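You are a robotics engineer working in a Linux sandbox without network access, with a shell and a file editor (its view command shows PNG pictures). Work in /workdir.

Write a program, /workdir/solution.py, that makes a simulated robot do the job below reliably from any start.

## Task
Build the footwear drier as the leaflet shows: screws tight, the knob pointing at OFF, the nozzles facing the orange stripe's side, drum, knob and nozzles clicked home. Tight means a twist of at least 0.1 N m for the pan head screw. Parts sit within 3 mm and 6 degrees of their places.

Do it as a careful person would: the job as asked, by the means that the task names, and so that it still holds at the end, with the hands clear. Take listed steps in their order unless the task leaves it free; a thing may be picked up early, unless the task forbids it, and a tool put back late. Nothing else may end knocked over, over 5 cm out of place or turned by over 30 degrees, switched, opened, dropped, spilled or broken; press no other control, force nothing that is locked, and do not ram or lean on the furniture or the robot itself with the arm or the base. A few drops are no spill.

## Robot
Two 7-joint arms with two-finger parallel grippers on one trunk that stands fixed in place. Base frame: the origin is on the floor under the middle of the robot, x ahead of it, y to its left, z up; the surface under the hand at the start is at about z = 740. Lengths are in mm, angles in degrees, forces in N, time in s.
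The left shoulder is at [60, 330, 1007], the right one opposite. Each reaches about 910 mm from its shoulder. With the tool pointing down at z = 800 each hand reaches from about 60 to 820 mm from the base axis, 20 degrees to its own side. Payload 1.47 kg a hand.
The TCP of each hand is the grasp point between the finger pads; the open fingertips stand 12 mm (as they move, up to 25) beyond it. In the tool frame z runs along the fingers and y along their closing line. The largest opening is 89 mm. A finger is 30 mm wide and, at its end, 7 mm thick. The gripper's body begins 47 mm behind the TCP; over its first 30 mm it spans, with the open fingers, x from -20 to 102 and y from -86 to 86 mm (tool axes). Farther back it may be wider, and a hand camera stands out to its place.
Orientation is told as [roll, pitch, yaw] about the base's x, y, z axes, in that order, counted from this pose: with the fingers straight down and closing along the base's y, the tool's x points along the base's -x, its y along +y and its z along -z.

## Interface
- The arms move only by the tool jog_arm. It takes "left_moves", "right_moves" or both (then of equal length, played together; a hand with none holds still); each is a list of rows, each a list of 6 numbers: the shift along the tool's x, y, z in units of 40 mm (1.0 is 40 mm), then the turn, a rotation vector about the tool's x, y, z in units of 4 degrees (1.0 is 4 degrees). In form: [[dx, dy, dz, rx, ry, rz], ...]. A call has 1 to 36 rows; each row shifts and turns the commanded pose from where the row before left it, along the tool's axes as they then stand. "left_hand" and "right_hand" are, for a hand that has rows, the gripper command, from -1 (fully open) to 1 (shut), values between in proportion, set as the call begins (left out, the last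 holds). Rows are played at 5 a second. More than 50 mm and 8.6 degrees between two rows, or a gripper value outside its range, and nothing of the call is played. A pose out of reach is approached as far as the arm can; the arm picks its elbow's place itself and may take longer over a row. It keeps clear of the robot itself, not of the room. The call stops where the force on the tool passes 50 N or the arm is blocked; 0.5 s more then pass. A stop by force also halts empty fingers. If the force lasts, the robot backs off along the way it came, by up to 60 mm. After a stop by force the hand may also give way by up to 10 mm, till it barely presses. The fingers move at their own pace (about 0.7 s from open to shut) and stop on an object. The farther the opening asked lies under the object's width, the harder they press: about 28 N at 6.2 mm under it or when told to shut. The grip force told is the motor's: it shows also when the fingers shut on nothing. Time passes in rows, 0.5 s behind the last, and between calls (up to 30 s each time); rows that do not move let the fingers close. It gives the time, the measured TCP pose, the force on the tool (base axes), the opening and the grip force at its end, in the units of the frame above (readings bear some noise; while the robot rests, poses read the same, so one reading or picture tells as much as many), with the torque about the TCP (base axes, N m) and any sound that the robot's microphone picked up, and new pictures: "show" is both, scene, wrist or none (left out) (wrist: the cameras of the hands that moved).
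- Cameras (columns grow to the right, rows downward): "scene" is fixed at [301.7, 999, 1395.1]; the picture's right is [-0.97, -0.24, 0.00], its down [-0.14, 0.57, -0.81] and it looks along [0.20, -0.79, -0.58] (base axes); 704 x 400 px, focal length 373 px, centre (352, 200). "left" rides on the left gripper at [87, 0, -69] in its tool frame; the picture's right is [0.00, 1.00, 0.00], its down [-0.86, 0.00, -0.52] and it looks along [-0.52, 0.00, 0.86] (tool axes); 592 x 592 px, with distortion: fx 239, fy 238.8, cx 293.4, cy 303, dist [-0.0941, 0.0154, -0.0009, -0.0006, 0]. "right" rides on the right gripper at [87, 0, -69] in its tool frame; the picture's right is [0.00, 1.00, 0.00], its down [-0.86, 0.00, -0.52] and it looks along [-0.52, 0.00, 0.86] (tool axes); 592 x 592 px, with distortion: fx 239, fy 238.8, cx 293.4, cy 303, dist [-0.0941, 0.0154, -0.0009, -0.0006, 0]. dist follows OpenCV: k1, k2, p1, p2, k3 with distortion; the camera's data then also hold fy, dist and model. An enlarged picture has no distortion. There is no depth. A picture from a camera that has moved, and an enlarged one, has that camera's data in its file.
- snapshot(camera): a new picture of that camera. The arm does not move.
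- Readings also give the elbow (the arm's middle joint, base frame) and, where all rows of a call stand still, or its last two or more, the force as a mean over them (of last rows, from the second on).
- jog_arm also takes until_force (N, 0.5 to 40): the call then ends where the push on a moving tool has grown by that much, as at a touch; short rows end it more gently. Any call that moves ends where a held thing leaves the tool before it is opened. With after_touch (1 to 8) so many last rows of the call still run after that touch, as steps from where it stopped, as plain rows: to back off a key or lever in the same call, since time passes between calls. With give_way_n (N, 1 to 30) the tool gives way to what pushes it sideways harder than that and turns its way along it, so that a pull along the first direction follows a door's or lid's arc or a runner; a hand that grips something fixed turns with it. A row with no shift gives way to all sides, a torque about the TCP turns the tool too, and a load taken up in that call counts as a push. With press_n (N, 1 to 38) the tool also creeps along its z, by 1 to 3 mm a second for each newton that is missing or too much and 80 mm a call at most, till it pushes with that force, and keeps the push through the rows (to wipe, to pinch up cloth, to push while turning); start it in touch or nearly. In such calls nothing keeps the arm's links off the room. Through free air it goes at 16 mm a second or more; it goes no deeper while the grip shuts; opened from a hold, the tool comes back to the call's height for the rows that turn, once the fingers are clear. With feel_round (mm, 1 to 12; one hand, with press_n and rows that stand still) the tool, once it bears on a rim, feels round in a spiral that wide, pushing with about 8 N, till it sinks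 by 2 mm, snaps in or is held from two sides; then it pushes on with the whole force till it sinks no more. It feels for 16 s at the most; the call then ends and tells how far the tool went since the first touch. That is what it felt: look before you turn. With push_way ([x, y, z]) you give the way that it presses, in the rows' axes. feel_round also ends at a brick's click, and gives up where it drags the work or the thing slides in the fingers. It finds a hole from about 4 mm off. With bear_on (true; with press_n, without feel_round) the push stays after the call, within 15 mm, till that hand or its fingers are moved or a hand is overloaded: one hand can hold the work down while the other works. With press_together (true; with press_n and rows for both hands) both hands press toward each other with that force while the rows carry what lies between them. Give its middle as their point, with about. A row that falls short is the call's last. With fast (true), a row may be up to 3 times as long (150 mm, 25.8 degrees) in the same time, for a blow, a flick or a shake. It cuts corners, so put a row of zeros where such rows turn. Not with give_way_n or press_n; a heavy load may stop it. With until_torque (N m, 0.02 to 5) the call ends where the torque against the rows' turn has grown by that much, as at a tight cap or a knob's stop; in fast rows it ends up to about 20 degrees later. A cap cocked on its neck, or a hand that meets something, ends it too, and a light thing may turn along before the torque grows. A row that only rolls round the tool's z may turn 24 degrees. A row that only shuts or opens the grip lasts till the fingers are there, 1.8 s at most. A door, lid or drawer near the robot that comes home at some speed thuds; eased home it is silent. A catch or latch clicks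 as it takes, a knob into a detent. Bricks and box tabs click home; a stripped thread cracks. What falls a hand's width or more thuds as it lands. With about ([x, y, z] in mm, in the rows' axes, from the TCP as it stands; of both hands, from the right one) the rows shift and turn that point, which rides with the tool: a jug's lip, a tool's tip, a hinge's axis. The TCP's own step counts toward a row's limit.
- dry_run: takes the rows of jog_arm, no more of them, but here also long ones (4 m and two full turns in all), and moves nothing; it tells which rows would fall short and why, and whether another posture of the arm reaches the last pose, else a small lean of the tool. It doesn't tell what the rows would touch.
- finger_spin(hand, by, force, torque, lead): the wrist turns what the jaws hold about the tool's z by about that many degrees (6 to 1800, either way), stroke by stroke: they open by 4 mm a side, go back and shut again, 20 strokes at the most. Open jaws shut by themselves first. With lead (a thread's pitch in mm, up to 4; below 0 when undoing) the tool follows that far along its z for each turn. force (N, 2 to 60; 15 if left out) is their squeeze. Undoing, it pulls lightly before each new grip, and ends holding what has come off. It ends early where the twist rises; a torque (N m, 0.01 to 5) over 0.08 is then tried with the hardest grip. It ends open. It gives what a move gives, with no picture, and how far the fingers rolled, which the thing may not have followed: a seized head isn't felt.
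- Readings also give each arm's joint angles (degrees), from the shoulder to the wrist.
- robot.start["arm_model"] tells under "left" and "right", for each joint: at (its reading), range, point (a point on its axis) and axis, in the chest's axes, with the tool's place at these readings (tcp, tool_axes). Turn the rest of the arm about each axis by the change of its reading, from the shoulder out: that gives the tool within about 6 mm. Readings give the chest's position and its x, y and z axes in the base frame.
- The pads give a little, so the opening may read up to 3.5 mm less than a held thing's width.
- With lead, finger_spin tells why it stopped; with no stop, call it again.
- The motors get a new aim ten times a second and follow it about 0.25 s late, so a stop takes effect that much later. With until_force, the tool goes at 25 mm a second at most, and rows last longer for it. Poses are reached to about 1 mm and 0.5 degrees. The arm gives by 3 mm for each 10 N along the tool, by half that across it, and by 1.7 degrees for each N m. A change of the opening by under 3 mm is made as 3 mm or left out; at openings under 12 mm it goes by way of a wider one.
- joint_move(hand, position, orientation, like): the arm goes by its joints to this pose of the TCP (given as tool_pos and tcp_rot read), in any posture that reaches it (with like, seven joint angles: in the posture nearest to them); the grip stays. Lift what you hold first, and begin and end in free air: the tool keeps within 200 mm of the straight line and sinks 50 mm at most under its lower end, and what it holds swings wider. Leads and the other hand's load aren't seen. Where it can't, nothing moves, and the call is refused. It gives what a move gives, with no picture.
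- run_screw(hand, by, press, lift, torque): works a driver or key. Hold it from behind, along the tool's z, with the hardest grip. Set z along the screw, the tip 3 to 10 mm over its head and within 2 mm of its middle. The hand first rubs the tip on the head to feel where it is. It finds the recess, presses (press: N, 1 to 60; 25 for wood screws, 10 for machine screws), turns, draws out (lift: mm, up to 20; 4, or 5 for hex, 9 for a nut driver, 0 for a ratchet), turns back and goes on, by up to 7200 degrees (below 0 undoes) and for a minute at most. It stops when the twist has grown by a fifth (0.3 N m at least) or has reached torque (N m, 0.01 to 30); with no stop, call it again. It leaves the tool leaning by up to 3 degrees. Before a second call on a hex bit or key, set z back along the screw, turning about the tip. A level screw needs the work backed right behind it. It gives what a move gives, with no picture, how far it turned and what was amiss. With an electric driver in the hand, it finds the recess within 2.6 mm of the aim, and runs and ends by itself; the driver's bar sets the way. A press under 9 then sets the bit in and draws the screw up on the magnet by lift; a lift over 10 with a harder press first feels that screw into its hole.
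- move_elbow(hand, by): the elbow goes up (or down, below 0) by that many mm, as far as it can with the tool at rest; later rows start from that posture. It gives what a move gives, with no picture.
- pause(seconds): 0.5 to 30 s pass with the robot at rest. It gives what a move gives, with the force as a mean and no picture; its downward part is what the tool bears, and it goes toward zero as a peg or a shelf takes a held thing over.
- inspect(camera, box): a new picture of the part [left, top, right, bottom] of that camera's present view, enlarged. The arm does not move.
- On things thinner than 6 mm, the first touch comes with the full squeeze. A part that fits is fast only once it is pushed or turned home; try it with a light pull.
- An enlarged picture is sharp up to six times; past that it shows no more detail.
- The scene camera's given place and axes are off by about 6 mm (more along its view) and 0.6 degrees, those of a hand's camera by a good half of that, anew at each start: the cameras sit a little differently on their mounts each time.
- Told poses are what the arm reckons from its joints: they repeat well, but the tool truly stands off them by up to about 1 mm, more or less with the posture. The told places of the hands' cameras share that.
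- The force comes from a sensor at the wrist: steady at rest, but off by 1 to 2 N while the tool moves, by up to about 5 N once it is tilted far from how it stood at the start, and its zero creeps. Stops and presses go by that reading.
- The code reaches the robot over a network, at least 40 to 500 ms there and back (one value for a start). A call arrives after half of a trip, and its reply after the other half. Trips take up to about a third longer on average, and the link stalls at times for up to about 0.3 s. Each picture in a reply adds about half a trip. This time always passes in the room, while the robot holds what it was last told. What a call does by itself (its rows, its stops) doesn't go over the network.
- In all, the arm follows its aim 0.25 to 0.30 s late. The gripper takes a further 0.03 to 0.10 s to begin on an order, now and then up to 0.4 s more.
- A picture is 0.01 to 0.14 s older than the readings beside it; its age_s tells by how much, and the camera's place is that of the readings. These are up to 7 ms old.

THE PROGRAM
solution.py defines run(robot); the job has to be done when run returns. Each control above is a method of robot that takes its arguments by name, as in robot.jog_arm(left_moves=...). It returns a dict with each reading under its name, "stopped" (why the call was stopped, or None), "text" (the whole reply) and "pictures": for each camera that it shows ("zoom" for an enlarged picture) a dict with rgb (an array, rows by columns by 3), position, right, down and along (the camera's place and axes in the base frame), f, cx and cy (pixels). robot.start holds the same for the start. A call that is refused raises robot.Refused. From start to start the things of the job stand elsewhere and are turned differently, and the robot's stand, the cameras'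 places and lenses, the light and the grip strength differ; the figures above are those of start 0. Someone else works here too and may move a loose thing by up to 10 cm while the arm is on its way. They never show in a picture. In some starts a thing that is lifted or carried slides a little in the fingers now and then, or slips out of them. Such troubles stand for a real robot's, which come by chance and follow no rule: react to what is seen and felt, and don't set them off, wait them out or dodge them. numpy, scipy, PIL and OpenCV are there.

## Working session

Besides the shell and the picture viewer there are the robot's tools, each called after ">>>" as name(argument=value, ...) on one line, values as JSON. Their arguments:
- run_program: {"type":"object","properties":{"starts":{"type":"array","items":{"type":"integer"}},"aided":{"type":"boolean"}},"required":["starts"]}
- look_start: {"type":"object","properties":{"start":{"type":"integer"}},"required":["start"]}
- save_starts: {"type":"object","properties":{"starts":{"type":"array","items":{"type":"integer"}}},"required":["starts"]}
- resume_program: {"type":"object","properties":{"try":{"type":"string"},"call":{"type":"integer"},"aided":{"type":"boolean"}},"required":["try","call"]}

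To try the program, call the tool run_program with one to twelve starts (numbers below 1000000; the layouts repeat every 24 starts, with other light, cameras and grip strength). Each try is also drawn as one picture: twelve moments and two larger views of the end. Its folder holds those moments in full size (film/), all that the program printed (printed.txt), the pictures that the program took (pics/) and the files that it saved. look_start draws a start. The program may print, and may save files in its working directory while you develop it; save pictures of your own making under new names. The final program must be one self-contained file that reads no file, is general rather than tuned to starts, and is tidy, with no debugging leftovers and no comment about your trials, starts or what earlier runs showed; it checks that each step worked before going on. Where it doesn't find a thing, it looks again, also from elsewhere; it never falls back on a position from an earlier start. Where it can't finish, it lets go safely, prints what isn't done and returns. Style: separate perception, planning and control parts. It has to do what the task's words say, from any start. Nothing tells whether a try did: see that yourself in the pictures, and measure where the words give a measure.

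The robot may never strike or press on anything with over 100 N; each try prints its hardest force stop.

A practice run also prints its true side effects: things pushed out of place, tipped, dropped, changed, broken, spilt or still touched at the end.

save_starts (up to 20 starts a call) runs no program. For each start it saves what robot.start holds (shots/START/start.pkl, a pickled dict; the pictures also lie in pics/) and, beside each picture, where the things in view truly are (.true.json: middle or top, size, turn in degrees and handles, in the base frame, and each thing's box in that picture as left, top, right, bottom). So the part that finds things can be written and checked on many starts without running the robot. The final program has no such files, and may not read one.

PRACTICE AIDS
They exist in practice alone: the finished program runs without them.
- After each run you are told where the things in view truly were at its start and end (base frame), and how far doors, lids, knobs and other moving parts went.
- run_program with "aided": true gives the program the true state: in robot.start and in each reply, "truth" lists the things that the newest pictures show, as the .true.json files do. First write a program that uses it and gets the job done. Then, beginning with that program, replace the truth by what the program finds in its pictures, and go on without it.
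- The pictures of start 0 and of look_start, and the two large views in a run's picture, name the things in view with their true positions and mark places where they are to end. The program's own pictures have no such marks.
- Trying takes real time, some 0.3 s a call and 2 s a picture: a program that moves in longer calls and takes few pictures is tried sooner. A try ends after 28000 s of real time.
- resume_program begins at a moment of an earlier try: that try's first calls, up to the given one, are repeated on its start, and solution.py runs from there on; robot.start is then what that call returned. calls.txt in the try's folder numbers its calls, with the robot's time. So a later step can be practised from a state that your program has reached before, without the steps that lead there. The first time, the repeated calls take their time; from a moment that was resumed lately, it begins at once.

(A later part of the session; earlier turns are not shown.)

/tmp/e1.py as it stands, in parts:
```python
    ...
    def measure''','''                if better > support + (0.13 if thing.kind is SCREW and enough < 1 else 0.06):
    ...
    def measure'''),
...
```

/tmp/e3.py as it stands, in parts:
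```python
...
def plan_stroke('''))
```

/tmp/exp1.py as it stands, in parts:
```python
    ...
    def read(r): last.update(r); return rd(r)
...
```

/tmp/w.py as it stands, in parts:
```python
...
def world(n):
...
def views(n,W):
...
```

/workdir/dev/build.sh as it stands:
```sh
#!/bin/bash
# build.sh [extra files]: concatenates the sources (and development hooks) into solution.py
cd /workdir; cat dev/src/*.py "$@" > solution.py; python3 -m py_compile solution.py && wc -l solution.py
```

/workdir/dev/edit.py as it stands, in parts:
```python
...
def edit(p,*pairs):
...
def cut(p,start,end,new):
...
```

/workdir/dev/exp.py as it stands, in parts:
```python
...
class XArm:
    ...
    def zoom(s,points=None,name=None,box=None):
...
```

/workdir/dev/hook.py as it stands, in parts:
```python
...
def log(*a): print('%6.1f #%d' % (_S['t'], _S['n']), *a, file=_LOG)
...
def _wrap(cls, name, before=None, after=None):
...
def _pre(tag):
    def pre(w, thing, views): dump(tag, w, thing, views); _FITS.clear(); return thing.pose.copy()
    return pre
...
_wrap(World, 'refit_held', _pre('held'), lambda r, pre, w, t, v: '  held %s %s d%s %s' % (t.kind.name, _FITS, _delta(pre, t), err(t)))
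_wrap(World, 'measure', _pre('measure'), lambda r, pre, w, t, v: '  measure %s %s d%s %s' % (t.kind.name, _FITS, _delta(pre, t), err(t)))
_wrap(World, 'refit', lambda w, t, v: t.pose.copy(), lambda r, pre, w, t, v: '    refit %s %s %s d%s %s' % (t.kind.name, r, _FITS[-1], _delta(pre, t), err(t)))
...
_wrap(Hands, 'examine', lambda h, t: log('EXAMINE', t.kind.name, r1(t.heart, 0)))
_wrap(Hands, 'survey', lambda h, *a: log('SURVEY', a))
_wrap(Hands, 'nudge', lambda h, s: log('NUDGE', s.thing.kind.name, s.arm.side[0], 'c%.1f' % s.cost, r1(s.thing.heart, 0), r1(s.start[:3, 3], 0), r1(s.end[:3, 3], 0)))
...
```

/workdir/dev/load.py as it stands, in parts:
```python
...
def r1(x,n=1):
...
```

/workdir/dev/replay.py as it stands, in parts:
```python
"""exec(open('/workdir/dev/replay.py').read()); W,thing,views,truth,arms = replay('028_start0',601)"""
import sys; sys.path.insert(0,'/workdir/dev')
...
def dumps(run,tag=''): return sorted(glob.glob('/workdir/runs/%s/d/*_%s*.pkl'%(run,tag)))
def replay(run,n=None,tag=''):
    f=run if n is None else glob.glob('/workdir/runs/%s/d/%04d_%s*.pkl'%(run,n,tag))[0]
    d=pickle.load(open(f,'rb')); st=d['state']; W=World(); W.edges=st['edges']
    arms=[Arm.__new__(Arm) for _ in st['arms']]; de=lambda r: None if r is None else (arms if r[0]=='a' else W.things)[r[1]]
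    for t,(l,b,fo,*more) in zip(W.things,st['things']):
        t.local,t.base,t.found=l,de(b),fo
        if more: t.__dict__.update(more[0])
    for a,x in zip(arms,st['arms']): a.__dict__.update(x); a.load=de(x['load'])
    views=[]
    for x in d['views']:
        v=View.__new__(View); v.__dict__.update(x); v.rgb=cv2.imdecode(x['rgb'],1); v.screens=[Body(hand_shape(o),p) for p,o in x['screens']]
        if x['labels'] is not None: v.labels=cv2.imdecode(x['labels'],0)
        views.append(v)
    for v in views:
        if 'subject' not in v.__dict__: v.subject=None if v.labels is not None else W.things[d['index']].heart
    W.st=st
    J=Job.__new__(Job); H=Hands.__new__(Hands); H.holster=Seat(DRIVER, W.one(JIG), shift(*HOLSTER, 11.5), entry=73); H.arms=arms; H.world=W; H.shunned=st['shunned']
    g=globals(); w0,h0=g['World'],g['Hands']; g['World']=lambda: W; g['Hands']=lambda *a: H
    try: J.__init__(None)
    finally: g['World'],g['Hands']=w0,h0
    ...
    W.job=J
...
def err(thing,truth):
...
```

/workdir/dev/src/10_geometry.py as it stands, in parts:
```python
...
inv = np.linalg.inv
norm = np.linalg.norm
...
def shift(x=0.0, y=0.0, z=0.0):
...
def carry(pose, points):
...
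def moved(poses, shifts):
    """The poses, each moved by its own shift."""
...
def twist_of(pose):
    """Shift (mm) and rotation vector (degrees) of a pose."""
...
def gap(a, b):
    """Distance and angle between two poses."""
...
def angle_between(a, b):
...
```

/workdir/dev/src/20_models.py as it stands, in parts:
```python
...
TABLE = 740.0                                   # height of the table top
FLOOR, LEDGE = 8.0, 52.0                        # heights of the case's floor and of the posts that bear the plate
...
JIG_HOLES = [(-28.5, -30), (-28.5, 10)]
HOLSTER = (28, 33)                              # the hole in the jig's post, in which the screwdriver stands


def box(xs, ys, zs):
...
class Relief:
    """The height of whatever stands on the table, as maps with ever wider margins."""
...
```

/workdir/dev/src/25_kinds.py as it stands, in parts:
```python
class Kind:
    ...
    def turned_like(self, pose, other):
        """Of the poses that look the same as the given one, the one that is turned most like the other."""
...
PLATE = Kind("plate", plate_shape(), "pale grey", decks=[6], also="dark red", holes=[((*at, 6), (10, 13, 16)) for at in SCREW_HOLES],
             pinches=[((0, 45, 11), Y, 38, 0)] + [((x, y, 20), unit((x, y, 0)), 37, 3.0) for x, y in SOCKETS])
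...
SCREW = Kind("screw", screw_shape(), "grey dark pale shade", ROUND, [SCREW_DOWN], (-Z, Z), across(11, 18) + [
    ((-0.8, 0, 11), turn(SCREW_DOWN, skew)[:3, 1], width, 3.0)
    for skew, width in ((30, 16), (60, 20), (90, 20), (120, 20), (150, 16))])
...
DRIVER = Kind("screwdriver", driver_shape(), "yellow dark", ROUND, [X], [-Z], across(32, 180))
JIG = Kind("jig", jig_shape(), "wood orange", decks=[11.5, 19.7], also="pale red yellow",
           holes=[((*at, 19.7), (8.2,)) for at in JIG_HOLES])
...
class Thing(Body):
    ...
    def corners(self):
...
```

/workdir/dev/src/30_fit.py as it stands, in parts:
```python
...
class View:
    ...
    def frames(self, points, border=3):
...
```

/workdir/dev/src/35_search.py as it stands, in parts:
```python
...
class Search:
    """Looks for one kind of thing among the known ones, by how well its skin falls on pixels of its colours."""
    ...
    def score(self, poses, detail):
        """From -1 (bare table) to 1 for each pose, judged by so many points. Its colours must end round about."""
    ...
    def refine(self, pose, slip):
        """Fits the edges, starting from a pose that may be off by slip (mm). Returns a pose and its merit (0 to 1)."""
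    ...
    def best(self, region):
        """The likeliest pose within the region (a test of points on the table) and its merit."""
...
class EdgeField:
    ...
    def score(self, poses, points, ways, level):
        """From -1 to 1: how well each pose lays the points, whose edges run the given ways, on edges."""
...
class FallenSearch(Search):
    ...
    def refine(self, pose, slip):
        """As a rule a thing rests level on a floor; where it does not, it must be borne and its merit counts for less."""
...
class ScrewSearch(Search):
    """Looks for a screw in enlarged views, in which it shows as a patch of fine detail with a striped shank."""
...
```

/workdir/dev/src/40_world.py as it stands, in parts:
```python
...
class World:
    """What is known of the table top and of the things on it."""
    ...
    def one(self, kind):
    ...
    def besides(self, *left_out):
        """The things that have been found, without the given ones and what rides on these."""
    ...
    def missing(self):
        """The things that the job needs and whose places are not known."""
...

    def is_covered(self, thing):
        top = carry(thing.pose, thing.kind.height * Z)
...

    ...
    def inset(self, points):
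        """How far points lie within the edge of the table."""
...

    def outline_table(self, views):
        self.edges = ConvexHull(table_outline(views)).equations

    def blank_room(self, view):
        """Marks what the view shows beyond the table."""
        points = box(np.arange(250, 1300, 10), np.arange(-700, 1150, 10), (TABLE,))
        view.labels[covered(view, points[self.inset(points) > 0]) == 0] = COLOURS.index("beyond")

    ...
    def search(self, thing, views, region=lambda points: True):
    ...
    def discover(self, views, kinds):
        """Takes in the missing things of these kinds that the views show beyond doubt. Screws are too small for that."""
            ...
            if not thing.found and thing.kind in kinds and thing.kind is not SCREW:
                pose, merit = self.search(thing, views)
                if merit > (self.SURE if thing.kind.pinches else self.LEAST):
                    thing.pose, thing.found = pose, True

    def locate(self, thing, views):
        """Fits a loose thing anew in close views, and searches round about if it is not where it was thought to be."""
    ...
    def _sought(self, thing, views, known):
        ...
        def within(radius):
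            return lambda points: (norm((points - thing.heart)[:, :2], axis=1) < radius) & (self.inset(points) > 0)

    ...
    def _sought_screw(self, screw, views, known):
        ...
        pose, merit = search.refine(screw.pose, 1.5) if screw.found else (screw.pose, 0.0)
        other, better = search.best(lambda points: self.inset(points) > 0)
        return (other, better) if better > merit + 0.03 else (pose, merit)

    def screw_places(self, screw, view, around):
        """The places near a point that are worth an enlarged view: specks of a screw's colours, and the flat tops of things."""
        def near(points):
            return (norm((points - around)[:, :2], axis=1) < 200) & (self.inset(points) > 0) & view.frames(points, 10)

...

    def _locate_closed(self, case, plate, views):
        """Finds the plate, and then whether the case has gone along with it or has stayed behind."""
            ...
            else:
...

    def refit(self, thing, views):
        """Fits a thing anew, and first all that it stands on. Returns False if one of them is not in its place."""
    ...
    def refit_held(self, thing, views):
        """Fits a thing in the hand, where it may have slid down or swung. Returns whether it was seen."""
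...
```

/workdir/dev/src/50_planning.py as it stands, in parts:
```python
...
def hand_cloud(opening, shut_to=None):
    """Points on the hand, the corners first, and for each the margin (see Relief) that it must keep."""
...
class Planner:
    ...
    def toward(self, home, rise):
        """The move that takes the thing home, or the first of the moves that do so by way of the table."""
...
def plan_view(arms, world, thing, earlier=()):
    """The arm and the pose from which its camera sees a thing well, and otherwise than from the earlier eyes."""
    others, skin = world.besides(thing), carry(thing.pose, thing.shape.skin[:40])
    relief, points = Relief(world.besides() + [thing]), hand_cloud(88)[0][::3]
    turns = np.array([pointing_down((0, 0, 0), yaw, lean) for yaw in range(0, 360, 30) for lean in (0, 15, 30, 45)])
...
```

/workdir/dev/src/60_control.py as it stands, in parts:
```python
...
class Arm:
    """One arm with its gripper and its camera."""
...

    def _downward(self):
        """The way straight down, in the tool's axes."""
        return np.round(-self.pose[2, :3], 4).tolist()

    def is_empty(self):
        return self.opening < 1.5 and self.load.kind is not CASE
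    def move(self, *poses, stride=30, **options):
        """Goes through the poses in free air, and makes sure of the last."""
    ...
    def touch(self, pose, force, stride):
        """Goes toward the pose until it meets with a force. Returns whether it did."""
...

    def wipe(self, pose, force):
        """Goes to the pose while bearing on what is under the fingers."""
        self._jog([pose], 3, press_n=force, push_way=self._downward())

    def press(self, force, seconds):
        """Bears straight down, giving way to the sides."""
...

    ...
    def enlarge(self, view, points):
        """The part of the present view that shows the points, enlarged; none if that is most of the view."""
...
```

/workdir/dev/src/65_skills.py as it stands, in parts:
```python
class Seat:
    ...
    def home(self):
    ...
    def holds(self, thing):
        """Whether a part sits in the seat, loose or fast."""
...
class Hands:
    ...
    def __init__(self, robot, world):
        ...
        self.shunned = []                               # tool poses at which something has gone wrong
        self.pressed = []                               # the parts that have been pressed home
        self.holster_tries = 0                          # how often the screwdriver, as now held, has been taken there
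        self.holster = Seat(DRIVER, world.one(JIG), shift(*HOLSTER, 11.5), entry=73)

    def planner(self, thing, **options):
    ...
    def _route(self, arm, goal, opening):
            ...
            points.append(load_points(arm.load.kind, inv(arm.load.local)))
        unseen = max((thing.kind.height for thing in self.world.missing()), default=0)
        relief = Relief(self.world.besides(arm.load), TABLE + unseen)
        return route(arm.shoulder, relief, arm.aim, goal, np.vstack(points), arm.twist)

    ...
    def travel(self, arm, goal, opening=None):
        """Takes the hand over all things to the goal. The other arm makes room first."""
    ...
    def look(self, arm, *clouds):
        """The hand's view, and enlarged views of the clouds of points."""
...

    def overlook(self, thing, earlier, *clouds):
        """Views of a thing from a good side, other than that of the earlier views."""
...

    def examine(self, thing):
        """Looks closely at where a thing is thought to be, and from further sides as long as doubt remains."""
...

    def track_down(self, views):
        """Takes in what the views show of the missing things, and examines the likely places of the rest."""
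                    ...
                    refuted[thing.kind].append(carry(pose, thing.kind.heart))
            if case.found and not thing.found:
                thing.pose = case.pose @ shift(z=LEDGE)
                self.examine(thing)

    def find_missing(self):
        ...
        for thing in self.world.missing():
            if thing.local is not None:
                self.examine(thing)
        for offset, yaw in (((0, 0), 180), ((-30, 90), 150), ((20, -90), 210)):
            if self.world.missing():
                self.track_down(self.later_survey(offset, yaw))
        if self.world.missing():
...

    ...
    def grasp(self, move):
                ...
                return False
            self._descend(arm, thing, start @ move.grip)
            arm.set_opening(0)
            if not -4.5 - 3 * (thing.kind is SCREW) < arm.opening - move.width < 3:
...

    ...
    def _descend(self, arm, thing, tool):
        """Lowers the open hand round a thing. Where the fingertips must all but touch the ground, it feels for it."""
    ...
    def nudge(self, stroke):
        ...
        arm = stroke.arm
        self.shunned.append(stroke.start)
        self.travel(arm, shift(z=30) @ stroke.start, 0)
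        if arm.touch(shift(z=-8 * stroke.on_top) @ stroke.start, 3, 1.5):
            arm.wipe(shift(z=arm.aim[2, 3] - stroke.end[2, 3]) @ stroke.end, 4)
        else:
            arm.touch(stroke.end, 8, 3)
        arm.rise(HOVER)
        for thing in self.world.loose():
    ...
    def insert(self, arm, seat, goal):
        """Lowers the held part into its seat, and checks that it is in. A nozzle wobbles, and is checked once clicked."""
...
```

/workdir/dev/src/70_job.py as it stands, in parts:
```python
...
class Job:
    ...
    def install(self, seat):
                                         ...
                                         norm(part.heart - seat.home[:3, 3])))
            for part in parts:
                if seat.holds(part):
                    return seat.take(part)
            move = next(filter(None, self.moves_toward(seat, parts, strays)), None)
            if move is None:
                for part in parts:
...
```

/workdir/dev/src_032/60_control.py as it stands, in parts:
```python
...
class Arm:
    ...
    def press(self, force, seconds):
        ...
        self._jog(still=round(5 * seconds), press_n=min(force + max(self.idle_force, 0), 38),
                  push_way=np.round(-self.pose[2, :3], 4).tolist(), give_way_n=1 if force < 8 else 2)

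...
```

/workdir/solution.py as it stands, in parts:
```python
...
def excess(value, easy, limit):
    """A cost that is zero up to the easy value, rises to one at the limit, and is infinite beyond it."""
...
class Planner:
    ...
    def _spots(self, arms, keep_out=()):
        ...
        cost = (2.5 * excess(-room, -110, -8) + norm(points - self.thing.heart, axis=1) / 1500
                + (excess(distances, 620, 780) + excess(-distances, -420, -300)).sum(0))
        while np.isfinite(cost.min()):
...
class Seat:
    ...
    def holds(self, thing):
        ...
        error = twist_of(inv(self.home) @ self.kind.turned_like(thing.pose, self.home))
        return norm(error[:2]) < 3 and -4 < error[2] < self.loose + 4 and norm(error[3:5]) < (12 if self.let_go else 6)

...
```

```bash
cd /workdir; sed -n '88,243p' dev/src/35_search.py
```

```text
class Search:
    """Looks for one kind of thing among the known ones, by how well its skin falls on pixels of its colours."""

    def __init__(self, kind, views, known, riders=()):
        self.kind, self.views, self.known, self.riders = kind, views, known, riders       # riders: in the thing's frame
        self.mapped = [view for view in views if view.labels is not None]
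        self.free = [self._free(view) for view in self.mapped]
        self.skin = self._worth(kind.colours)
        self.marks = kind.marks and self._worth(kind.marks[1].split())

    def _free(self, view):
        """How far each pixel is free to show the thing. What has the drier's colours may still lie on the drier."""
        drier = [thing for thing in self.known if thing.kind in (CASE, PLATE)]
        others = [thing for thing in self.known if thing not in drier]
        return np.where(explained(view, drier), np.float32(0.35), np.float32(1)) * ~explained(view, others)

    def _worth(self, colours):
        """For each view, what each pixel says for the thing (real part), and that it was seen (imaginary part)."""
        maps = [np.where(is_one_of(view.labels, colours), 1.0, np.where(is_one_of(view.labels, ["table"]), -1, -0.3))
                for view in self.mapped]
        return [(cv2.GaussianBlur(worth * mask, (0, 0), 0.8) + 1j * (0.5 + 0.5 * mask)).astype(np.complex64)
                for worth, mask in zip(maps, self.free)]

    def _mean(self, maps, points):
        total, points = np.zeros(len(points), complex), points.astype(np.float32)
        middles = points[:, :8].mean(1)
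        for view, worth in zip(self.mapped, maps):
            near = np.flatnonzero(view.frames(middles, -60))
            total[near] += view.sample(worth, points[near]).mean(1)
        return total.real / (total.imag + 0.2)

    def score(self, poses, detail):
        """From -1 (bare table) to 1 for each pose, judged by so many points. Its colours must end round about."""
        if len(poses) > 3000:
            return np.concatenate([self.score(half, detail) for half in np.array_split(poses, 2)])
        skin = self.kind.shape.skin[:detail]
        score = self._mean(self.skin, carry_all(poses, skin))
        if self.marks:
            score = 0.6 * score + 0.4 * self._mean(self.marks, carry_all(poses, self.kind.marks[0]))
        if self.kind is EASEL:
            return score
        spokes = skin[::3] - self.kind.heart
        around = self._mean(self.skin, carry_all(poses, self.kind.heart + 1.4 * spokes + 8 * unit(spokes)))
        return score - np.clip(around - 0.2, 0, 0.3 if self.kind in PIPES else 1)

    def _likely(self, hearts, most):
        """The places that show its colours best, within a ring that does not. A screw must be a speck on its own."""
        worth = self._mean(self.skin, hearts[:, None])
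        hearts, worth = hearts[worth > 0.1], worth[worth > 0.1]
        ring = np.transpose([self._mean(self.skin, hearts[:, None] + spoke)
                             for spoke in lathe((1.5 * self.kind.shape.radius, 0), sides=16)])
        contrast = worth - np.maximum(ring.max(1) if self.kind is SCREW else ring.mean(1), -0.3)
        best = np.argsort(-contrast)[:most]
        return hearts[best[(contrast[best] > 0.15) | (self.kind is not SCREW)]]

    def _resting(self, spots):
        """Poses at rest on the table, or on a deck of a known thing, at the spots that show its colours."""
        floors = [spots]
        for thing in self.known:
            for deck in thing.kind.decks:
                raised = spots + (thing.pose[2, 3] + deck - TABLE) * Z
                floors.append(raised[thing.depth_of(raised - 3 * Z) > -3])
                floors[0] = floors[0][thing.depth_of(floors[0] + 3 * Z) < 2.5]
        floors, rests = np.vstack(floors), self.kind.rests
        heights = np.round(carry_all(rests, self.kind.heart[None])[:, 0, 2])
        return np.vstack([shifted(rests[heights == height], self._likely(floors + height * Z, 30000 // len(rests)) - height * Z)
                          for height in np.unique(heights)])

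    def _climb(self, poses, step):
        """Shifts and turns each pose on its floor, uphill in ever smaller steps."""
        ways = np.eye(6)[[0, 1, 5]]
        for size in (0.7, 0.7, 0.5, 0.5, 0.35, 0.35, 0.25, 0.15):
            twists = np.vstack([np.zeros(6), ways, -ways]) * size * (step, step, 0, 0, 0, 10)
            trials = np.array([varied(pose, carry(pose, self.kind.heart), twists) for pose in poses])
            scores = self.score(trials.reshape(-1, 4, 4), 200).reshape(len(poses), -1)
            poses = trials[np.arange(len(poses)), scores.argmax(1)]
        return poses, scores.max(1)

    def _distinct(self, poses, scores, most):
        """The best poses that differ from each other in place or in turn."""
        kept = []
        for _ in range(most):
            if len(poses):
                kept.append(poses[scores.argmax()])
                hearts = carry_all(np.r_[kept[-1:], poses], self.kind.heart[None])[:, 0]
                alike = np.einsum("sij,nij->ns", (kept[-1] @ self.kind.spins)[:, :3, :3], poses[:, :3, :3]).max(1)
                apart = norm((hearts[1:] - hearts[0]) / (0.4 * self.kind.shape.radius, 0.4 * self.kind.shape.radius, 6), axis=1)
                other = (apart > 1) | (alike < 2.85)
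                poses, scores = poses[other], (scores - 0.04 * (apart < 3))[other]
        return np.array(kept)

    def _fits_in(self, pose):
        """Whether the thing would neither stick in something there nor, if it is a screw, hang in the air."""
        skin = carry(pose, self.kind.shape.skin[:300])
        depths = np.max([TABLE - skin[:, 2]] + [thing.depth_of(skin) for thing in self.known], axis=0)
        return (skin[:, 2].min() > TABLE - 4 and np.mean(depths[skin[:, 2] > skin[:, 2].mean()] > 2) < 0.1
                and (self.kind is not SCREW or depths.max() > -4))

    def refine(self, pose, slip):
        """Fits the edges, starting from a pose that may be off by slip (mm). Returns a pose and its merit (0 to 1)."""
        spin = np.degrees(slip / self.kind.shape.radius)
        level = self.kind.is_at_rest(pose, 0.5)
        leeway = (slip, slip, 0.3, 0.01, 0.01, spin) if level else (slip, slip, slip, spin, spin, spin)
        riders = [Body(rider.shape, pose @ rider.pose) for rider in self.riders]
        pose, support = fit(Body(self.kind.shape, pose), self.views, leeway, self.known, riders=riders)
        return pose, support if riders else self._merit(pose, support)

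    def _merit(self, pose, support):
        """Weighs colours and edges. Where a part is hidden, or looks like what is behind it, edges of its own must tell."""
        colour, skin = self.score(pose[None], 200)[0], carry(pose, self.kind.shape.skin[:60])
        if self.kind.decks or self.kind is EASEL:
            return 0.35 * colour + 0.65 * support
        seen = np.array([view.sees(skin, self.known) for view in self.mapped])
        alike = np.array([is_one_of(view.sample(view.labels, skin), self.kind.colours) & (view.sample(free, skin) < 1)
                          for view, free in zip(self.mapped, self.free)])
        blending, support = (alike | ~seen).all(0).mean(), support * min(1, seen.any(0).mean() / 0.7)
        if blending > 0.2:
            support += blending * (1.2 * (support - 0.48) - 1.5 * max(0, 0.22 - self._own_edges(pose[None], 2)[0]))
        return 0.35 * colour + 0.65 * support

    def fields(self):
        return [EdgeField(view, self.known) for view in self.mapped]

    def _own_edges(self, poses, level, detail=60):
        """How well the edges that no known thing accounts for fit each of these poses, which are turned much alike."""
        scores = []
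        for field in self.fields:
            if field.view.frames(carry(poses[0], self.kind.heart), -40) or len(poses) > 1:
                points, ways = self.kind.shape.outline(carry(inv(poses[0]), field.view.eye))
                some = np.linspace(0, len(points) - 1, detail).astype(int)
                scores.append(field.score(poses, points[some], ways[some], level))
        return np.mean(scores or [np.zeros(len(poses))], axis=0)

    def _spots(self, region, step):
        spots = box(np.arange(250, 940 + self.kind.shape.radius, step), np.arange(-600, 1000, step), (TABLE,))
        return spots[region(spots)]

    def guesses(self, region):
        """Poses within the region that its colours speak for, and how far (mm) they may be off."""
        step = max(2.5, self.kind.shape.radius / 6)
        poses = self._resting(self._spots(region, step))
        if not len(poses):
            return [], 0
        poses, scores = self._climb(self._distinct(poses, self.score(poses, 50), 20), step)
        possible = region(carry_all(poses, self.kind.heart[None])[:, 0]) & [self._fits_in(pose) for pose in poses]
        slack, most = (0.4, 14) if self.kind is SCREW else (0.2, 6)
        keep = possible & (scores > scores.max(where=possible, initial=0) - slack)
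        return self._distinct(poses[keep], scores[keep], most), max(1.5, step / 4)

    def best(self, region):
        """The likeliest pose within the region (a test of points on the table) and its merit."""
        poses, slip = self.guesses(region)
        results = [self.refine(pose, slip) for pose in poses]
        return max(results + [(np.eye(4), 0.0)], key=lambda result: result[1] - 0.04 * (result[0][2, 2] < 0.9))
```

```bash
cd /workdir; cat > /tmp/dr.py <<'EOF'
exec(open('/workdir/dev/replay.py').read())
import time
for d in sorted(glob.glob('/workdir/runs/03[12]_start*')):
    f=dumps(d.split('/')[-1],'survey')[0]
    W,_,v,truth,arms=replay(f); t0=time.time()
    W.discover(v,(JIG,)); D=W.one(DRIVER); J=W.one(JIG)
    if not J.found: print(d,'no jig'); continue
    S=Search(DRIVER,v,W.besides(D)); home=W.job.hands.holster.home
    p,m=S.refine(home,2.0); ps,ms=W.search(D,v)
    print(d[-11:],'home merit %.2f'%m,r1(gap(p,home)),'colour %.2f'%S.score(home[None],200)[0],'| search %.2f'%ms,r1(gap(ps,home)[0],0))
EOF
python3 /tmp/dr.py
```

```text
/031_start1 home merit 0.68 [1.2, 0.1] colour 0.42 | search 0.68 1.0
031_start11 home merit 0.60 [1.5, 0.2] colour 0.30 | search 0.22 433.0
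/031_start2 home merit 0.60 [1.1, 0.1] colour 0.38 | search 0.41 614.0
/031_start3 home merit 0.60 [1.5, 0.2] colour 0.36 | search 0.40 648.0
/031_start4 home merit 0.56 [1.2, 0.1] colour 0.35 | search 0.39 360.0
/031_start5 home merit 0.64 [0.6, 0.0] colour 0.51 | search 0.64 1.0
/031_start6 home merit 0.69 [1.1, 0.1] colour 0.55 | search 0.68 1.0
/031_start7 home merit 0.70 [1.1, 0.0] colour 0.54 | search 0.69 1.0
/031_start8 home merit 0.61 [1.1, 0.2] colour 0.34 | search 0.37 588.0
/031_start9 home merit 0.68 [0.9, 0.1] colour 0.50 | search 0.51 8.0
/032_start0 home merit 0.61 [1.2, 0.0] colour 0.38 | search 0.38 335.0
032_start10 home merit 0.65 [1.4, 0.0] colour 0.41 | search 0.55 8.0
032_start12 home merit 0.63 [1.1, 0.2] colour 0.47 | search 0.63 1.0
032_start13 home merit 0.64 [1.4, 0.1] colour 0.41 | search 0.64 1.0
032_start14 home merit 0.66 [1.8, 0.1] colour 0.51 | search 0.66 2.0
032_start15 home merit 0.56 [1.2, 0.1] colour 0.32 | search 0.36 628.0
032_start16 home merit 0.63 [1.2, 0.1] colour 0.43 | search 0.51 8.0
032_start17 home merit 0.60 [1.3, 0.0] colour 0.31 | search 0.42 657.0
032_start18 home merit 0.56 [1.0, 0.1] colour 0.29 | search 0.37 660.0
032_start19 home merit 0.59 [1.2, 0.1] colour 0.34 | search 0.42 657.0
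```

```bash
cd /workdir; cat > /tmp/e4.py <<'EOF'
import sys; sys.path.insert(0,'/workdir/dev')
from edit import *
edit('40',('''                pose, merit = self.search(thing, views)
                if merit > (self.SURE if thing.kind.pinches else self.LEAST):
                    thing.pose, thing.found = pose, True
''','''                if thing.kind is DRIVER and self.one(JIG).found:
                    thing.pose, merit = Search(DRIVER, views, self.besides()).refine(self.one(JIG).pose @ HOLSTERED, 2.0)
                    thing.found = merit > self.LEAST
                if not thing.found:
                    pose, merit = self.search(thing, views)
                    if merit > (self.SURE if thing.kind.pinches else self.LEAST):
                        thing.pose, thing.found = pose, True
'''),
('''    def is_covered(self''','''    def safe_floor(self):
        """The height that no missing thing can top, if it stands on the table."""
        return TABLE + max((thing.kind.height for thing in self.missing()), default=0)

    def is_covered(self'''),
('''< 200) & (self.inset(points) > 0) & view.frames(points, 10)''','''< 130) & (self.inset(points) > 0) & view.frames(points, 10)'''),
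('''    def _locate_closed(''','''    def screw_haunts(self):
        """Spots on the things on which a screw is hard to see from afar."""
        spots = ((JIG, (-20, 0, 20)), (PLATE, (-55, 0, 10)), (PLATE, (55, 0, 10)))
        return [carry(self.one(kind).pose, np.array(spot)) for kind, spot in spots if self.one(kind).found]

    def _locate_closed('''))
edit('20',('''in which the screwdriver stands
''','''in which the screwdriver stands
HOLSTERED = shift(*HOLSTER, 11.5)
'''))
edit('65',('shift(*HOLSTER, 11.5), entry=73','HOLSTERED, entry=73'),
('''        unseen = max((thing.kind.height for thing in self.world.missing()), default=0)
        relief = Relief(self.world.besides(arm.load), TABLE + unseen)
''','''        relief = Relief(self.world.besides(arm.load), self.world.safe_floor())
'''))
edit('50',('Relief(world.besides() + [thing]), hand_cloud(88)','Relief(world.besides() + [thing], world.safe_floor()), hand_cloud(88)'))
cut('65','    def overlook(self','    def examine(self','''    def face(self, thing, earlier=()):
        """Brings a hand to see a thing from a good side, other than that of the earlier views. Returns its arm, if any."""
        arm, tool = plan_view(self.arms, self.world, thing, [view.eye for view in earlier])
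        if arm is not None:
            self.travel(arm, tool, Arm.WIDEST)
        return arm

    def overlook(self, thing, earlier, *clouds):
        arm = self.face(thing, earlier)
        return [] if arm is None else self.look(arm, *clouds or [thing.corners()])

''')
edit('65',('''    def track_down(self, views):''','''    def comb(self, screw, spot):
        """Looks for a screw round about a spot, in one enlarged view after another, and examines the likeliest finds."""
        screw.pose = moved(screw.pose, spot - screw.heart)
        arm, zooms, finds = self.face(screw), [], []
        if arm is not None:
            view, = self.look(arm)
            for place in self.world.screw_places(screw, view, spot):
                if len(zooms) < 24 and not any(zoom.frames(place, 80) for zoom in zooms):
                    zooms += arm.enlarge(view, place[None])
                    finds.append(ScrewSearch(zooms[-1:], self.world.besides()).best(self.world.over_table))
        for pose, merit in sorted(finds, key=lambda find: -find[1])[:3]:
            if merit > World.FAINT and not screw.found:
                screw.pose = pose
                self.examine(screw)

    def track_down(self, views):'''),
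('''            if case.found and not thing.found:
                thing.pose = case.pose @ shift(z=LEDGE)
                self.examine(thing)
''','''            for spot in self.world.screw_haunts() if thing.kind is SCREW else ():
                if not thing.found:
                    self.comb(thing, spot)
            if case.found and not thing.found:
                thing.pose = case.pose @ shift(z=LEDGE)
                self.examine(thing)
'''),
('''            if thing.local is not None:
                self.examine(thing)
        for offset''','''            if thing.local is not None:
                self.examine(thing)
                if thing.kind is SCREW and not thing.found:
                    self.comb(thing, thing.heart)
        for offset'''))
edit('40',('search.best(lambda points: self.inset(points) > 0)','search.best(self.over_table)'),
('< 130) & (self.inset(points) > 0) &','< 130) & self.over_table(points) &'),
('< radius) & (self.inset(points) > 0)','< radius) & self.over_table(points)'),
('points[self.inset(points) > 0]) == 0]','points[self.over_table(points)]) == 0]'),
('''    def outline_table(self''','''    def over_table(self, points):
        return self.inset(points) > 0

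    def outline_table(self'''))
# strokes: no wiping; stroke first after misses
edit('65',('''        if arm.touch(shift(z=-8 * stroke.on_top) @ stroke.start, 3, 1.5):
            arm.wipe(shift(z=arm.aim[2, 3] - stroke.end[2, 3]) @ stroke.end, 4)
        else:
            arm.touch(stroke.end, 8, 3)
''','''        if arm.touch(shift(z=-8 * stroke.on_top) @ stroke.start, 3, 1):
            arm.touch(shift(z=-1.2) @ arm.aim, 8, 1)
        arm.touch(shift(z=arm.aim[2, 3] - stroke.end[2, 3]) @ stroke.end, 8, 3)
'''),
('''        self.shunned.append(stroke.start)
''','''        self.shunned.append(stroke.start)
        self.misses[stroke.thing] = 0
'''),
('''        self.pressed = []  ''','''        self.misses = collections.Counter()             # how often in a row each thing has not been got hold of
        self.pressed = []  '''),
('''            self._descend(arm, thing, start @ move.grip)
''','''            self.misses[thing] += 1
            self._descend(arm, thing, start @ move.grip)
'''),
('''        self.holster_tries = 0
        return True''','''        self.holster_tries = self.misses[thing] = 0
        return True'''))
cut('60','    def wipe(self','    def press(self','')
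edit('60',('''    def _downward(self):
        """The way straight down, in the tool's axes."""
        return np.round(-self.pose[2, :3], 4).tolist()

''',''),('push_way=self._downward()','push_way=np.round(-self.pose[2, :3], 4).tolist()'))
edit('70',('''        for part in parts:
            yield hands.planner(part).toward(seat.target, seat.rise)
''','''        for part in parts:
            if hands.misses[part] >= 3:
                yield plan_stroke(world, part, hands.arms, hands.shunned)
            yield hands.planner(part).toward(seat.target, seat.rise)
'''))
edit('dev/hook.py',('def pre(w, thing, views):','def pre(w, thing, views, **k):'),
("lambda r, pre, w, t, v: '  measure %s %s d%s %s' % (t.kind.name, _FITS,","lambda r, pre, w, t, v, **k: '  measure %s %s d%s %s' % (t.kind.name, _FITS[:3] + [max(_FITS[3:])] * (len(_FITS) > 3) if len(_FITS) > 3 else _FITS,"),
("_wrap(Hands, 'survey',","_wrap(Hands, 'comb', lambda h, t, s: log('COMB', r1(s, 0)))\n_wrap(Hands, 'survey',"))
edit('dev/replay.py',('H.world=W;','H.world=W; H.misses=collections.Counter();'))
EOF
python3 /tmp/e4.py; dev/build.sh dev/hook.py; cat /tmp/reg2.py; sed -n '/def frames/,/def [a-z]/p' dev/src/30_fit.py
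```

```text
3104 solution.py
import time,sys,traceback
exec(open('/workdir/dev/replay.py').read())
for run in sys.argv[1:]:
  for tag,fn in (('locate','locate'),('held','refit_held'),('measure','measure')):
    out=[];t0=time.process_time();n=0
    for f in dumps(run,tag):
        W,thing,views,truth,arms=replay(f)
        t=time.process_time()
        try: r=getattr(W,fn)(thing,views)
        except Exception: print(f,traceback.format_exc()); continue
        n+=1
        e=err(thing,truth)
        if e is None or norm(e[:3])>2.5 or abs(e[3])>4 or abs(e[4])>4 or r<0.5 or time.process_time()-t>15:
            out.append('%s %s %.2f %s %.0fs'%(f.split('/')[-1][:4],thing.kind.name,r,None if e is None else np.round(e).astype(int).tolist(),time.process_time()-t))
    print(run,tag,n,'%.0fs'%(time.process_time()-t0),out,flush=True)
    def frames(self, points, border=3):
        return self._within(*self._image_of(points, np.float32), border).reshape(points.shape[:-1])

    def _values(self, image, columns, rows, depths):
        inside = self._within(columns, rows, depths, 0)
        index = ((rows + 0.5).astype(np.int32) * self.size[0] + (columns + 0.5).astype(np.int32)) * inside
        values = image.reshape((-1,) + image.shape[2:])[index]
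        values[~inside] = 0
        return values

    def sample(self, image, points):
```

```bash
cd /workdir; cat > /tmp/c2.py <<'EOF'
exec(open('/workdir/dev/replay.py').read())
import time
W,t,v,truth,arms=replay('032_start19',277,'locate'); m=W.locate(t,v); print('heater',round(m,2),r1(err(t,truth)),angle_between(t.pose[:3,2],Z))
for n in (608,684):
    W,t,v,truth,arms=replay('032_start12',n,'held'); print('refit plate',W.refit_held(t,v),W.refit(W.one(PLATE),v))
for run,n in (('032_start16',450),('032_start0',393)):
    for f in dumps(run,'held'):
        if abs(int(f.split('/')[-1][:4])-n)<3:
            W,t,v,truth,arms=replay(f); W.refit_held(t,v); print(run,n,t.kind.name,r1(err(t,truth)))
# seats: doubting measure and holds
for run in sorted(glob.glob('/workdir/runs/032_start*')):
    run=run.split('/')[-1]; out=[]; n=0; t0=time.process_time()
    for f in dumps(run,'measure'):
        W,t,v,truth,arms=replay(f); s=[s for s in W.seats if s.thing is t]
        if not s: continue
        seen=W.measure(t,v,doubting=True); ok=seen and s[0].holds(t); n+=1; e=err(t,truth)
        if not ok or (e is not None and (norm(e[:3])>3 or abs(e[4])>4)): out.append('%s %s seen%d ok%d tilt%.0f e%s'%(f.split('/')[-1][:4],t.kind.name,seen,ok,angle_between(t.pose[:3,2],Z),None if e is None else np.round(e).astype(int).tolist()))
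    print(run,n,'%.0fs'%(time.process_time()-t0),out,flush=True)
EOF
timeout 570 python3 /tmp/c2.py
```

```text
heater 0.84 [-0.9, 0.1, -0.8, 0.0, -0.1] 16.862197810815786
refit plate True False
refit plate True False
032_start16 450 screw [0.2, 0.4, 2.4, 0.0, -5.6]
032_start0 393 screw [0.1, 0.3, 1.6, 0.0, -4.7]
032_start0 38 30s ['0450 screw seen1 ok0 tilt26 e[1, -1, 1, 0, 2]', '0454 screw seen1 ok0 tilt25 e[0, 0, 3, 0, 1]', '0510 screw seen1 ok0 tilt27 e[0, 0, 2, 0, 3]', '0522 screw seen0 ok0 tilt0 e[-1, -2, -3, 0, -29]', '0553 screw seen1 ok0 tilt30 e[-1, 0, 2, 0, 1]', '0580 screw seen1 ok0 tilt30 e[-1, 0, 1, 0, 1]', '0584 screw seen1 ok0 tilt31 e[-1, 0, 2, 0, 2]', '0588 screw seen1 ok0 tilt31 e[0, 0, 2, 0, 2]', '0640 screw seen1 ok0 tilt79 e[0, -2, 1, 0, 0]', '0653 screw seen1 ok0 tilt79 e[-1, 0, 0, 0, 0]', '0661 screw seen1 ok0 tilt79 e[1, 1, 1, 0, 0]', '0665 screw seen1 ok0 tilt18 e[6, 4, -1, 0, -61]', '0691 screw seen1 ok0 tilt79 e[-1, 0, 0, 0, 0]', '0695 screw seen1 ok0 tilt79 e[0, -1, 1, 0, 0]', '0699 screw seen1 ok0 tilt79 e[1, -1, 1, 0, 0]']
032_start10 45 18s ['0460 timer seen1 ok1 tilt1 e[1, 1, 3, 0, 1]', '0728 screw seen1 ok1 tilt2 e[-1, 2, -3, 0, 2]', '0764 screwdriver seen1 ok0 tilt0 eNone']
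032_start12 16 10s ['0287 plate seen1 ok0 tilt2 e[0, 0, 0, 0, 0]', '0361 screw seen1 ok0 tilt3 e[0, 0, 1, 0, 3]', '0412 screw seen1 ok1 tilt2 e[-1, 1, -5, 0, 2]', '0436 screw seen1 ok1 tilt1 e[-2, 0, -3, 0, 1]', '0558 screw seen1 ok1 tilt2 e[-2, 0, -4, 0, 2]', '0593 screw seen1 ok1 tilt2 e[-1, 1, -4, 0, 2]']
032_start13 59 40s ['0359 filter seen1 ok0 tilt9 e[0, -2, 4, 0, 3]', '0365 filter seen1 ok0 tilt6 e[0, 0, 2, 0, 0]', '0373 filter seen1 ok0 tilt7 e[0, 0, 1, 0, 1]', '0487 screw seen1 ok0 tilt17 e[-1, 0, 1, 0, 2]', '0561 screw seen1 ok0 tilt19 e[-1, 1, 3, 0, 4]', '0608 screw seen1 ok0 tilt20 e[-1, 0, 2, 0, 5]', '0655 screw seen1 ok0 tilt19 e[-1, 0, 3, 0, 4]', '0735 screw seen1 ok0 tilt20 e[-2, 0, 2, 0, 5]', '0784 screwdriver seen1 ok0 tilt1 eNone', '0855 screw seen1 ok0 tilt13 e[1, 0, 10, 0, 13]', '0887 screwdriver seen1 ok0 tilt2 eNone', '1281 nozzle seen1 ok1 tilt0 e[99, 1, 60, 0, 0]', '1344 pod seen1 ok0 tilt3 e[-1, 0, 4, 0, 3]', '1348 nozzle seen1 ok1 tilt0 e[97, 142, 60, -1, 0]']
032_start14 11 3s []
032_start15 57 34s ['0486 screw seen1 ok1 tilt0 e[-2, -2, -5, 0, 0]', '0634 screwdriver seen1 ok0 tilt2 eNone', '0639 screwdriver seen1 ok0 tilt1 eNone', '0704 screwdriver seen1 ok0 tilt2 eNone', '0709 screwdriver seen1 ok0 tilt1 eNone', '0903 short pipe seen1 ok1 tilt0 e[0, 0, 3, 0, -180]', '1155 screw seen0 ok0 tilt0 eNone', '1161 long pipe seen0 ok0 tilt2 e[-31, -137, 0, 0, 2]', '1168 long pipe seen0 ok0 tilt0 e[-28, -137, -1, 0, 0]', '1172 long pipe seen0 ok0 tilt0 e[-28, -137, 0, 0, 0]']
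032_start16 21 15s ['0465 screw seen1 ok0 tilt79 e[0, 2, 1, 0, 0]', '0469 screw seen1 ok0 tilt79 e[0, 0, 1, 0, 0]', '0473 screw seen1 ok0 tilt79 e[0, 0, 2, 0, 0]', '0480 screw seen0 ok0 tilt0 e[-18, 6, -4, 0, -79]', '0484 screw seen1 ok0 tilt79 e[0, 1, 1, 0, 0]', '0488 screw seen1 ok0 tilt79 e[1, 0, 1, 0, 0]']
032_start17 25 22s ['0468 screw seen1 ok0 tilt66 e[-2, 1, 0, 0, -1]', '0472 screw seen1 ok0 tilt61 e[-1, 0, 0, 0, -6]', '0476 screw seen1 ok0 tilt60 e[-1, 1, 1, 0, -7]', '0482 screw seen1 ok0 tilt67 e[-3, 2, -2, 0, 0]', '0502 screw seen1 ok0 tilt67 e[-2, 2, -2, 0, 0]', '0523 screw seen0 ok0 tilt0 e[3, -3, -4, 0, -67]', '0527 screw seen1 ok0 tilt66 e[-2, 0, 0, 0, -1]', '0574 screw seen1 ok0 tilt65 e[-1, 2, 0, 0, -2]', '0595 screw seen1 ok0 tilt67 e[-2, 2, -2, 0, 0]', '0620 screw seen1 ok0 tilt67 e[-3, 2, -1, 0, 0]', '0670 screw seen1 ok0 tilt65 e[-2, 2, 0, 0, -2]', '0682 screw seen1 ok0 tilt65 e[-2, 2, -1, 0, -2]']
032_start18 17 7s []
032_start19 30 20s ['0705 heater seen1 ok0 tilt16 e[-1, 0, 0, 0, -1]', '0709 timer seen1 ok1 tilt1 e[-1, -1, 3, 0, 1]', '0722 heater seen1 ok0 tilt16 e[-1, 0, 0, 0, -1]', '0727 timer seen1 ok1 tilt1 e[-2, -1, 3, 0, 1]', '0787 heater seen1 ok0 tilt15 e[0, 0, 1, 0, -1]', '1038 heater seen1 ok0 tilt16 e[-1, 0, 0, 0, -1]', '1044 heater seen1 ok0 tilt16 e[-1, 0, -1, 0, -1]', '1053 timer seen1 ok1 tilt1 e[-2, -1, 3, 0, 1]', '1091 plate seen1 ok0 tilt3 e[0, 0, 1, 0, 0]', '1095 plate seen1 ok0 tilt3 e[-1, 0, 1, 0, 0]', '1099 plate seen1 ok0 tilt3 e[0, 0, 2, 0, 0]', '1104 plate seen1 ok0 tilt3 e[-1, 0, 1, 0, 0]', '1108 plate seen1 ok0 tilt3 e[1, 0, 1, 0, 0]', '1112 plate seen1 ok0 tilt2 e[1, 0, 1, 0, -1]']
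```

```bash
cd /workdir; cat > /tmp/c3.py <<'EOF'
exec(open('/workdir/dev/replay.py').read())
for run,ns in (('032_start10',(764,)),('032_start13',(784,887,1344,855)),('032_start15',(634,639,704,709,486))):
  for n in ns:
    for doubt in (False,True):
        W,t,v,truth,arms=replay(run,n,'measure'); s=[s for s in W.seats if s.thing is t][0]
        seen=W.measure(t,v,doubting=doubt); e=twist_of(inv(s.home)@s.kind.turned_like(t.pose,s.home))
        print(run,n,t.kind.name,doubt,seen,s.holds(t),r1(e),len(v),'fast',t.fast)
EOF
python3 /tmp/c3.py; grep -E "#(764|76[5-9]|77[0-4]) " runs/032_start10/log.txt | cut -c1-150; grep -E "#(134[0-9]) " runs/032_start13/log.txt | grep -E "measure|TROU" | cut -c1-150
```

```text
032_start10 764 screwdriver False True False [-0.1, 0.1, -4.1, 0.3, 0.2, 0.0] 2 fast False
032_start10 764 screwdriver True True False [-0.1, 0.1, -4.1, 0.3, 0.2, 0.0] 2 fast False
032_start13 784 screwdriver False True False [-0.1, -0.1, -6.0, 0.1, -1.3, 0.0] 2 fast False
032_start13 784 screwdriver True True False [-0.1, -0.1, -6.0, 0.1, -1.3, 0.0] 2 fast False
032_start13 887 screwdriver False False True [0.0, -0.0, -0.0, -0.0, -0.0, -0.0] 2 fast False
032_start13 887 screwdriver True True False [-0.5, 0.9, -4.3, 2.1, -0.0, 0.0] 2 fast False
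032_start13 1344 pod False True False [0.3, -0.2, 4.2, 3.0, 0.5, 0.0] 2 fast False
032_start13 1344 pod True True False [0.3, -0.2, 4.2, 3.0, 0.5, 0.0] 2 fast False
032_start13 855 screw False True True [-0.1, 0.5, -0.9, -1.8, -0.1, 0.0] 2 fast False
032_start13 855 screw True True False [-1.7, -0.1, 10.1, 2.9, 12.8, -0.0] 2 fast False
032_start15 634 screwdriver False True False [-0.3, -0.2, -5.1, 0.7, -1.4, -0.0] 2 fast False
032_start15 634 screwdriver True True False [-0.3, -0.2, -5.1, 0.7, -1.4, -0.0] 2 fast False
032_start15 639 screwdriver False True False [0.3, -0.4, -4.7, 0.6, -0.1, -0.0] 2 fast False
032_start15 639 screwdriver True True False [0.3, -0.4, -4.7, 0.6, -0.1, -0.0] 2 fast False
032_start15 704 screwdriver False True False [-0.2, -0.3, -4.7, 0.6, -1.5, -0.0] 2 fast False
032_start15 704 screwdriver True True False [-0.2, -0.3, -4.7, 0.6, -1.5, -0.0] 2 fast False
032_start15 709 screwdriver False True False [0.4, -0.3, -5.4, 0.6, -0.1, -0.0] 2 fast False
032_start15 709 screwdriver True True False [0.4, -0.3, -5.4, 0.6, -0.1, -0.0] 2 fast False
032_start15 486 screw False True True [-0.5, -0.3, 6.6, 0.9, -1.4, -0.0] 2 fast False
032_start15 486 screw True True True [-1.8, 0.4, 1.2, -0.1, -0.4, -0.0] 2 fast False
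1676.8 #764     refit jig True 0.7 d[0.8, 0.7, 0.2, -0.0, 0.0, -0.1]  
1676.8 #764   measure screwdriver [0.7, 0.76] d[0.9, 0.1, -3.9, 0.3, 0.1, -0.0]  
1683.2 #768     refit jig True 0.63 d[1.4, 1.5, -0.4, 0.0, -0.0, -0.6]  
1683.2 #768   measure screwdriver [0.63, 0.84] d[1.3, 2.6, -1.1, -0.8, 0.2, -0.0]  
1683.2 #768 STEP 15 install pod cpu 107 rss 303
1683.2 #768  plan ok 
1683.2 #768 GRASP pod l c2.3 w30 lean 0/0 tw 0/-14 [478.0, 217.0, 778.0]->[649.0, 202.0, 836.0] FINAL
1689.2 #772   locate pod 0.75 at [478.0, 216.0, 753.0] d[0.1, -0.9, 0.1, 0.0, 0.0, 0.0] ERR[-0.7, 0.7, 0.7] tilt 0/0 
1693.7 #774    . l jog_ until=8 [478.2, 216.0, 778.3] F [0.4, -0.2, 0.3] o 42.1   
2987.2 #1344   measure plate [0.66, 0.61] d[-0.3, -0.4, 0.4, 0.3, 0.1, -0.0] ERR[-1.2, 0.1, -0.2] tilt 0/0 yaw+0 
2987.2 #1344   measure screw [0.66, 0.68, 0.74] d[0.6, -1.1, -0.1, 0.0, 0.6, 0.0] ERR[0.2, 0.3, -0.0] tilt 0/0 
2987.2 #1344   measure screw [0.63, 0.64, 0.57] d[-1.1, -0.6, 3.4, 1.6, 0.4, -0.0] ERR[-1.2, -0.2, 2.8] tilt 1/0 
2987.2 #1344   measure pod [0.61, 0.65, 0.63] d[-0.9, -0.4, 3.9, 3.1, 0.4, -0.0] ERR[-0.9, 0.3, 3.7] tilt 3/0 
2998.7 #1348   measure pod [0.64, 0.68, 0.72] d[0.3, 0.3, 1.4, 0.6, 1.3, 0.0] ERR[0.2, 1.0, 0.8] tilt 1/0 
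2998.7 #1348   measure knob [0.63, 0.68, 0.67] d[-0.2, -0.2, 2.4, -0.5, -0.1, 0.3] ERR[-1.0, 0.5, 2.0] tilt 0/0 yaw+0 
2998.7 #1348   measure nozzle [0.64, 0.66, 0.77, 0.78] d[0.7, -0.2, -0.2, -0.6, -0.1, -0.2] ERR[-1.7, 0.2, -0.6] tilt 0/0 yaw+0 
2998.7 #1348   measure nozzle [0.66, 0.68, 0.77, 0.77] d[0.7, -0.3, -0.9, -0.3, -0.0, 0.1] ERR[-2.8, 141.0, -1.4] tilt 0/0 yaw+0 
2998.7 #1348   measure nozzle [0.66, 0.68, 0.68, 0.73] d[0.6, -0.1, -0.2, -0.4, 0.3, -0.0] ERR[99.0, 0.6, 59.6] tilt 0/0 yaw+0 
2998.7 #1348   measure nozzle [0.68, 0.68, 0.75, 0.77] d[0.7, 0.1, 0.6, -0.2, -0.5, 0.3] ERR[97.4, 141.6, 59.7] tilt 0/0 yaw+0 
```

```bash
cd /workdir; cat > /tmp/e5.py <<'EOF'
import sys; sys.path.insert(0,'/workdir/dev')
from edit import *
edit('65',('and -4 < error[2] <','and -7 < error[2] <'))
edit('50',('''                + (excess(distances, 620, 780)''','''                + excess(-self.world.inset(points), -110, -40) + (excess(distances, 620, 780)'''))
EOF
python3 /tmp/e5.py; rm -f dev/stop.txt; dev/build.sh dev/hook.py; python3 - <<'EOF'
exec(open('/workdir/dev/replay.py').read())
import time
# comb pieces offline
W,t,v,truth,arms=replay('032_start16',492,'locate'); t0=time.time()
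P=W.screw_places(t,v[0],t.heart); print(len(P),W.screw_haunts(),time.time()-t0, v[0].frames(P[0],80))
print(plan_view(arms,W,t)[0].side)
EOF
python3 -m pyflakes solution.py 2>/dev/null | head
```

```text
3104 solution.py
98 [array([500.03423232, 530.9567495 , 760.45821084]), array([596.58069802, 313.14011007, 802.57142288]), array([573.20471221, 205.65260745, 802.56319378])] 0.14281940460205078 True
left
```

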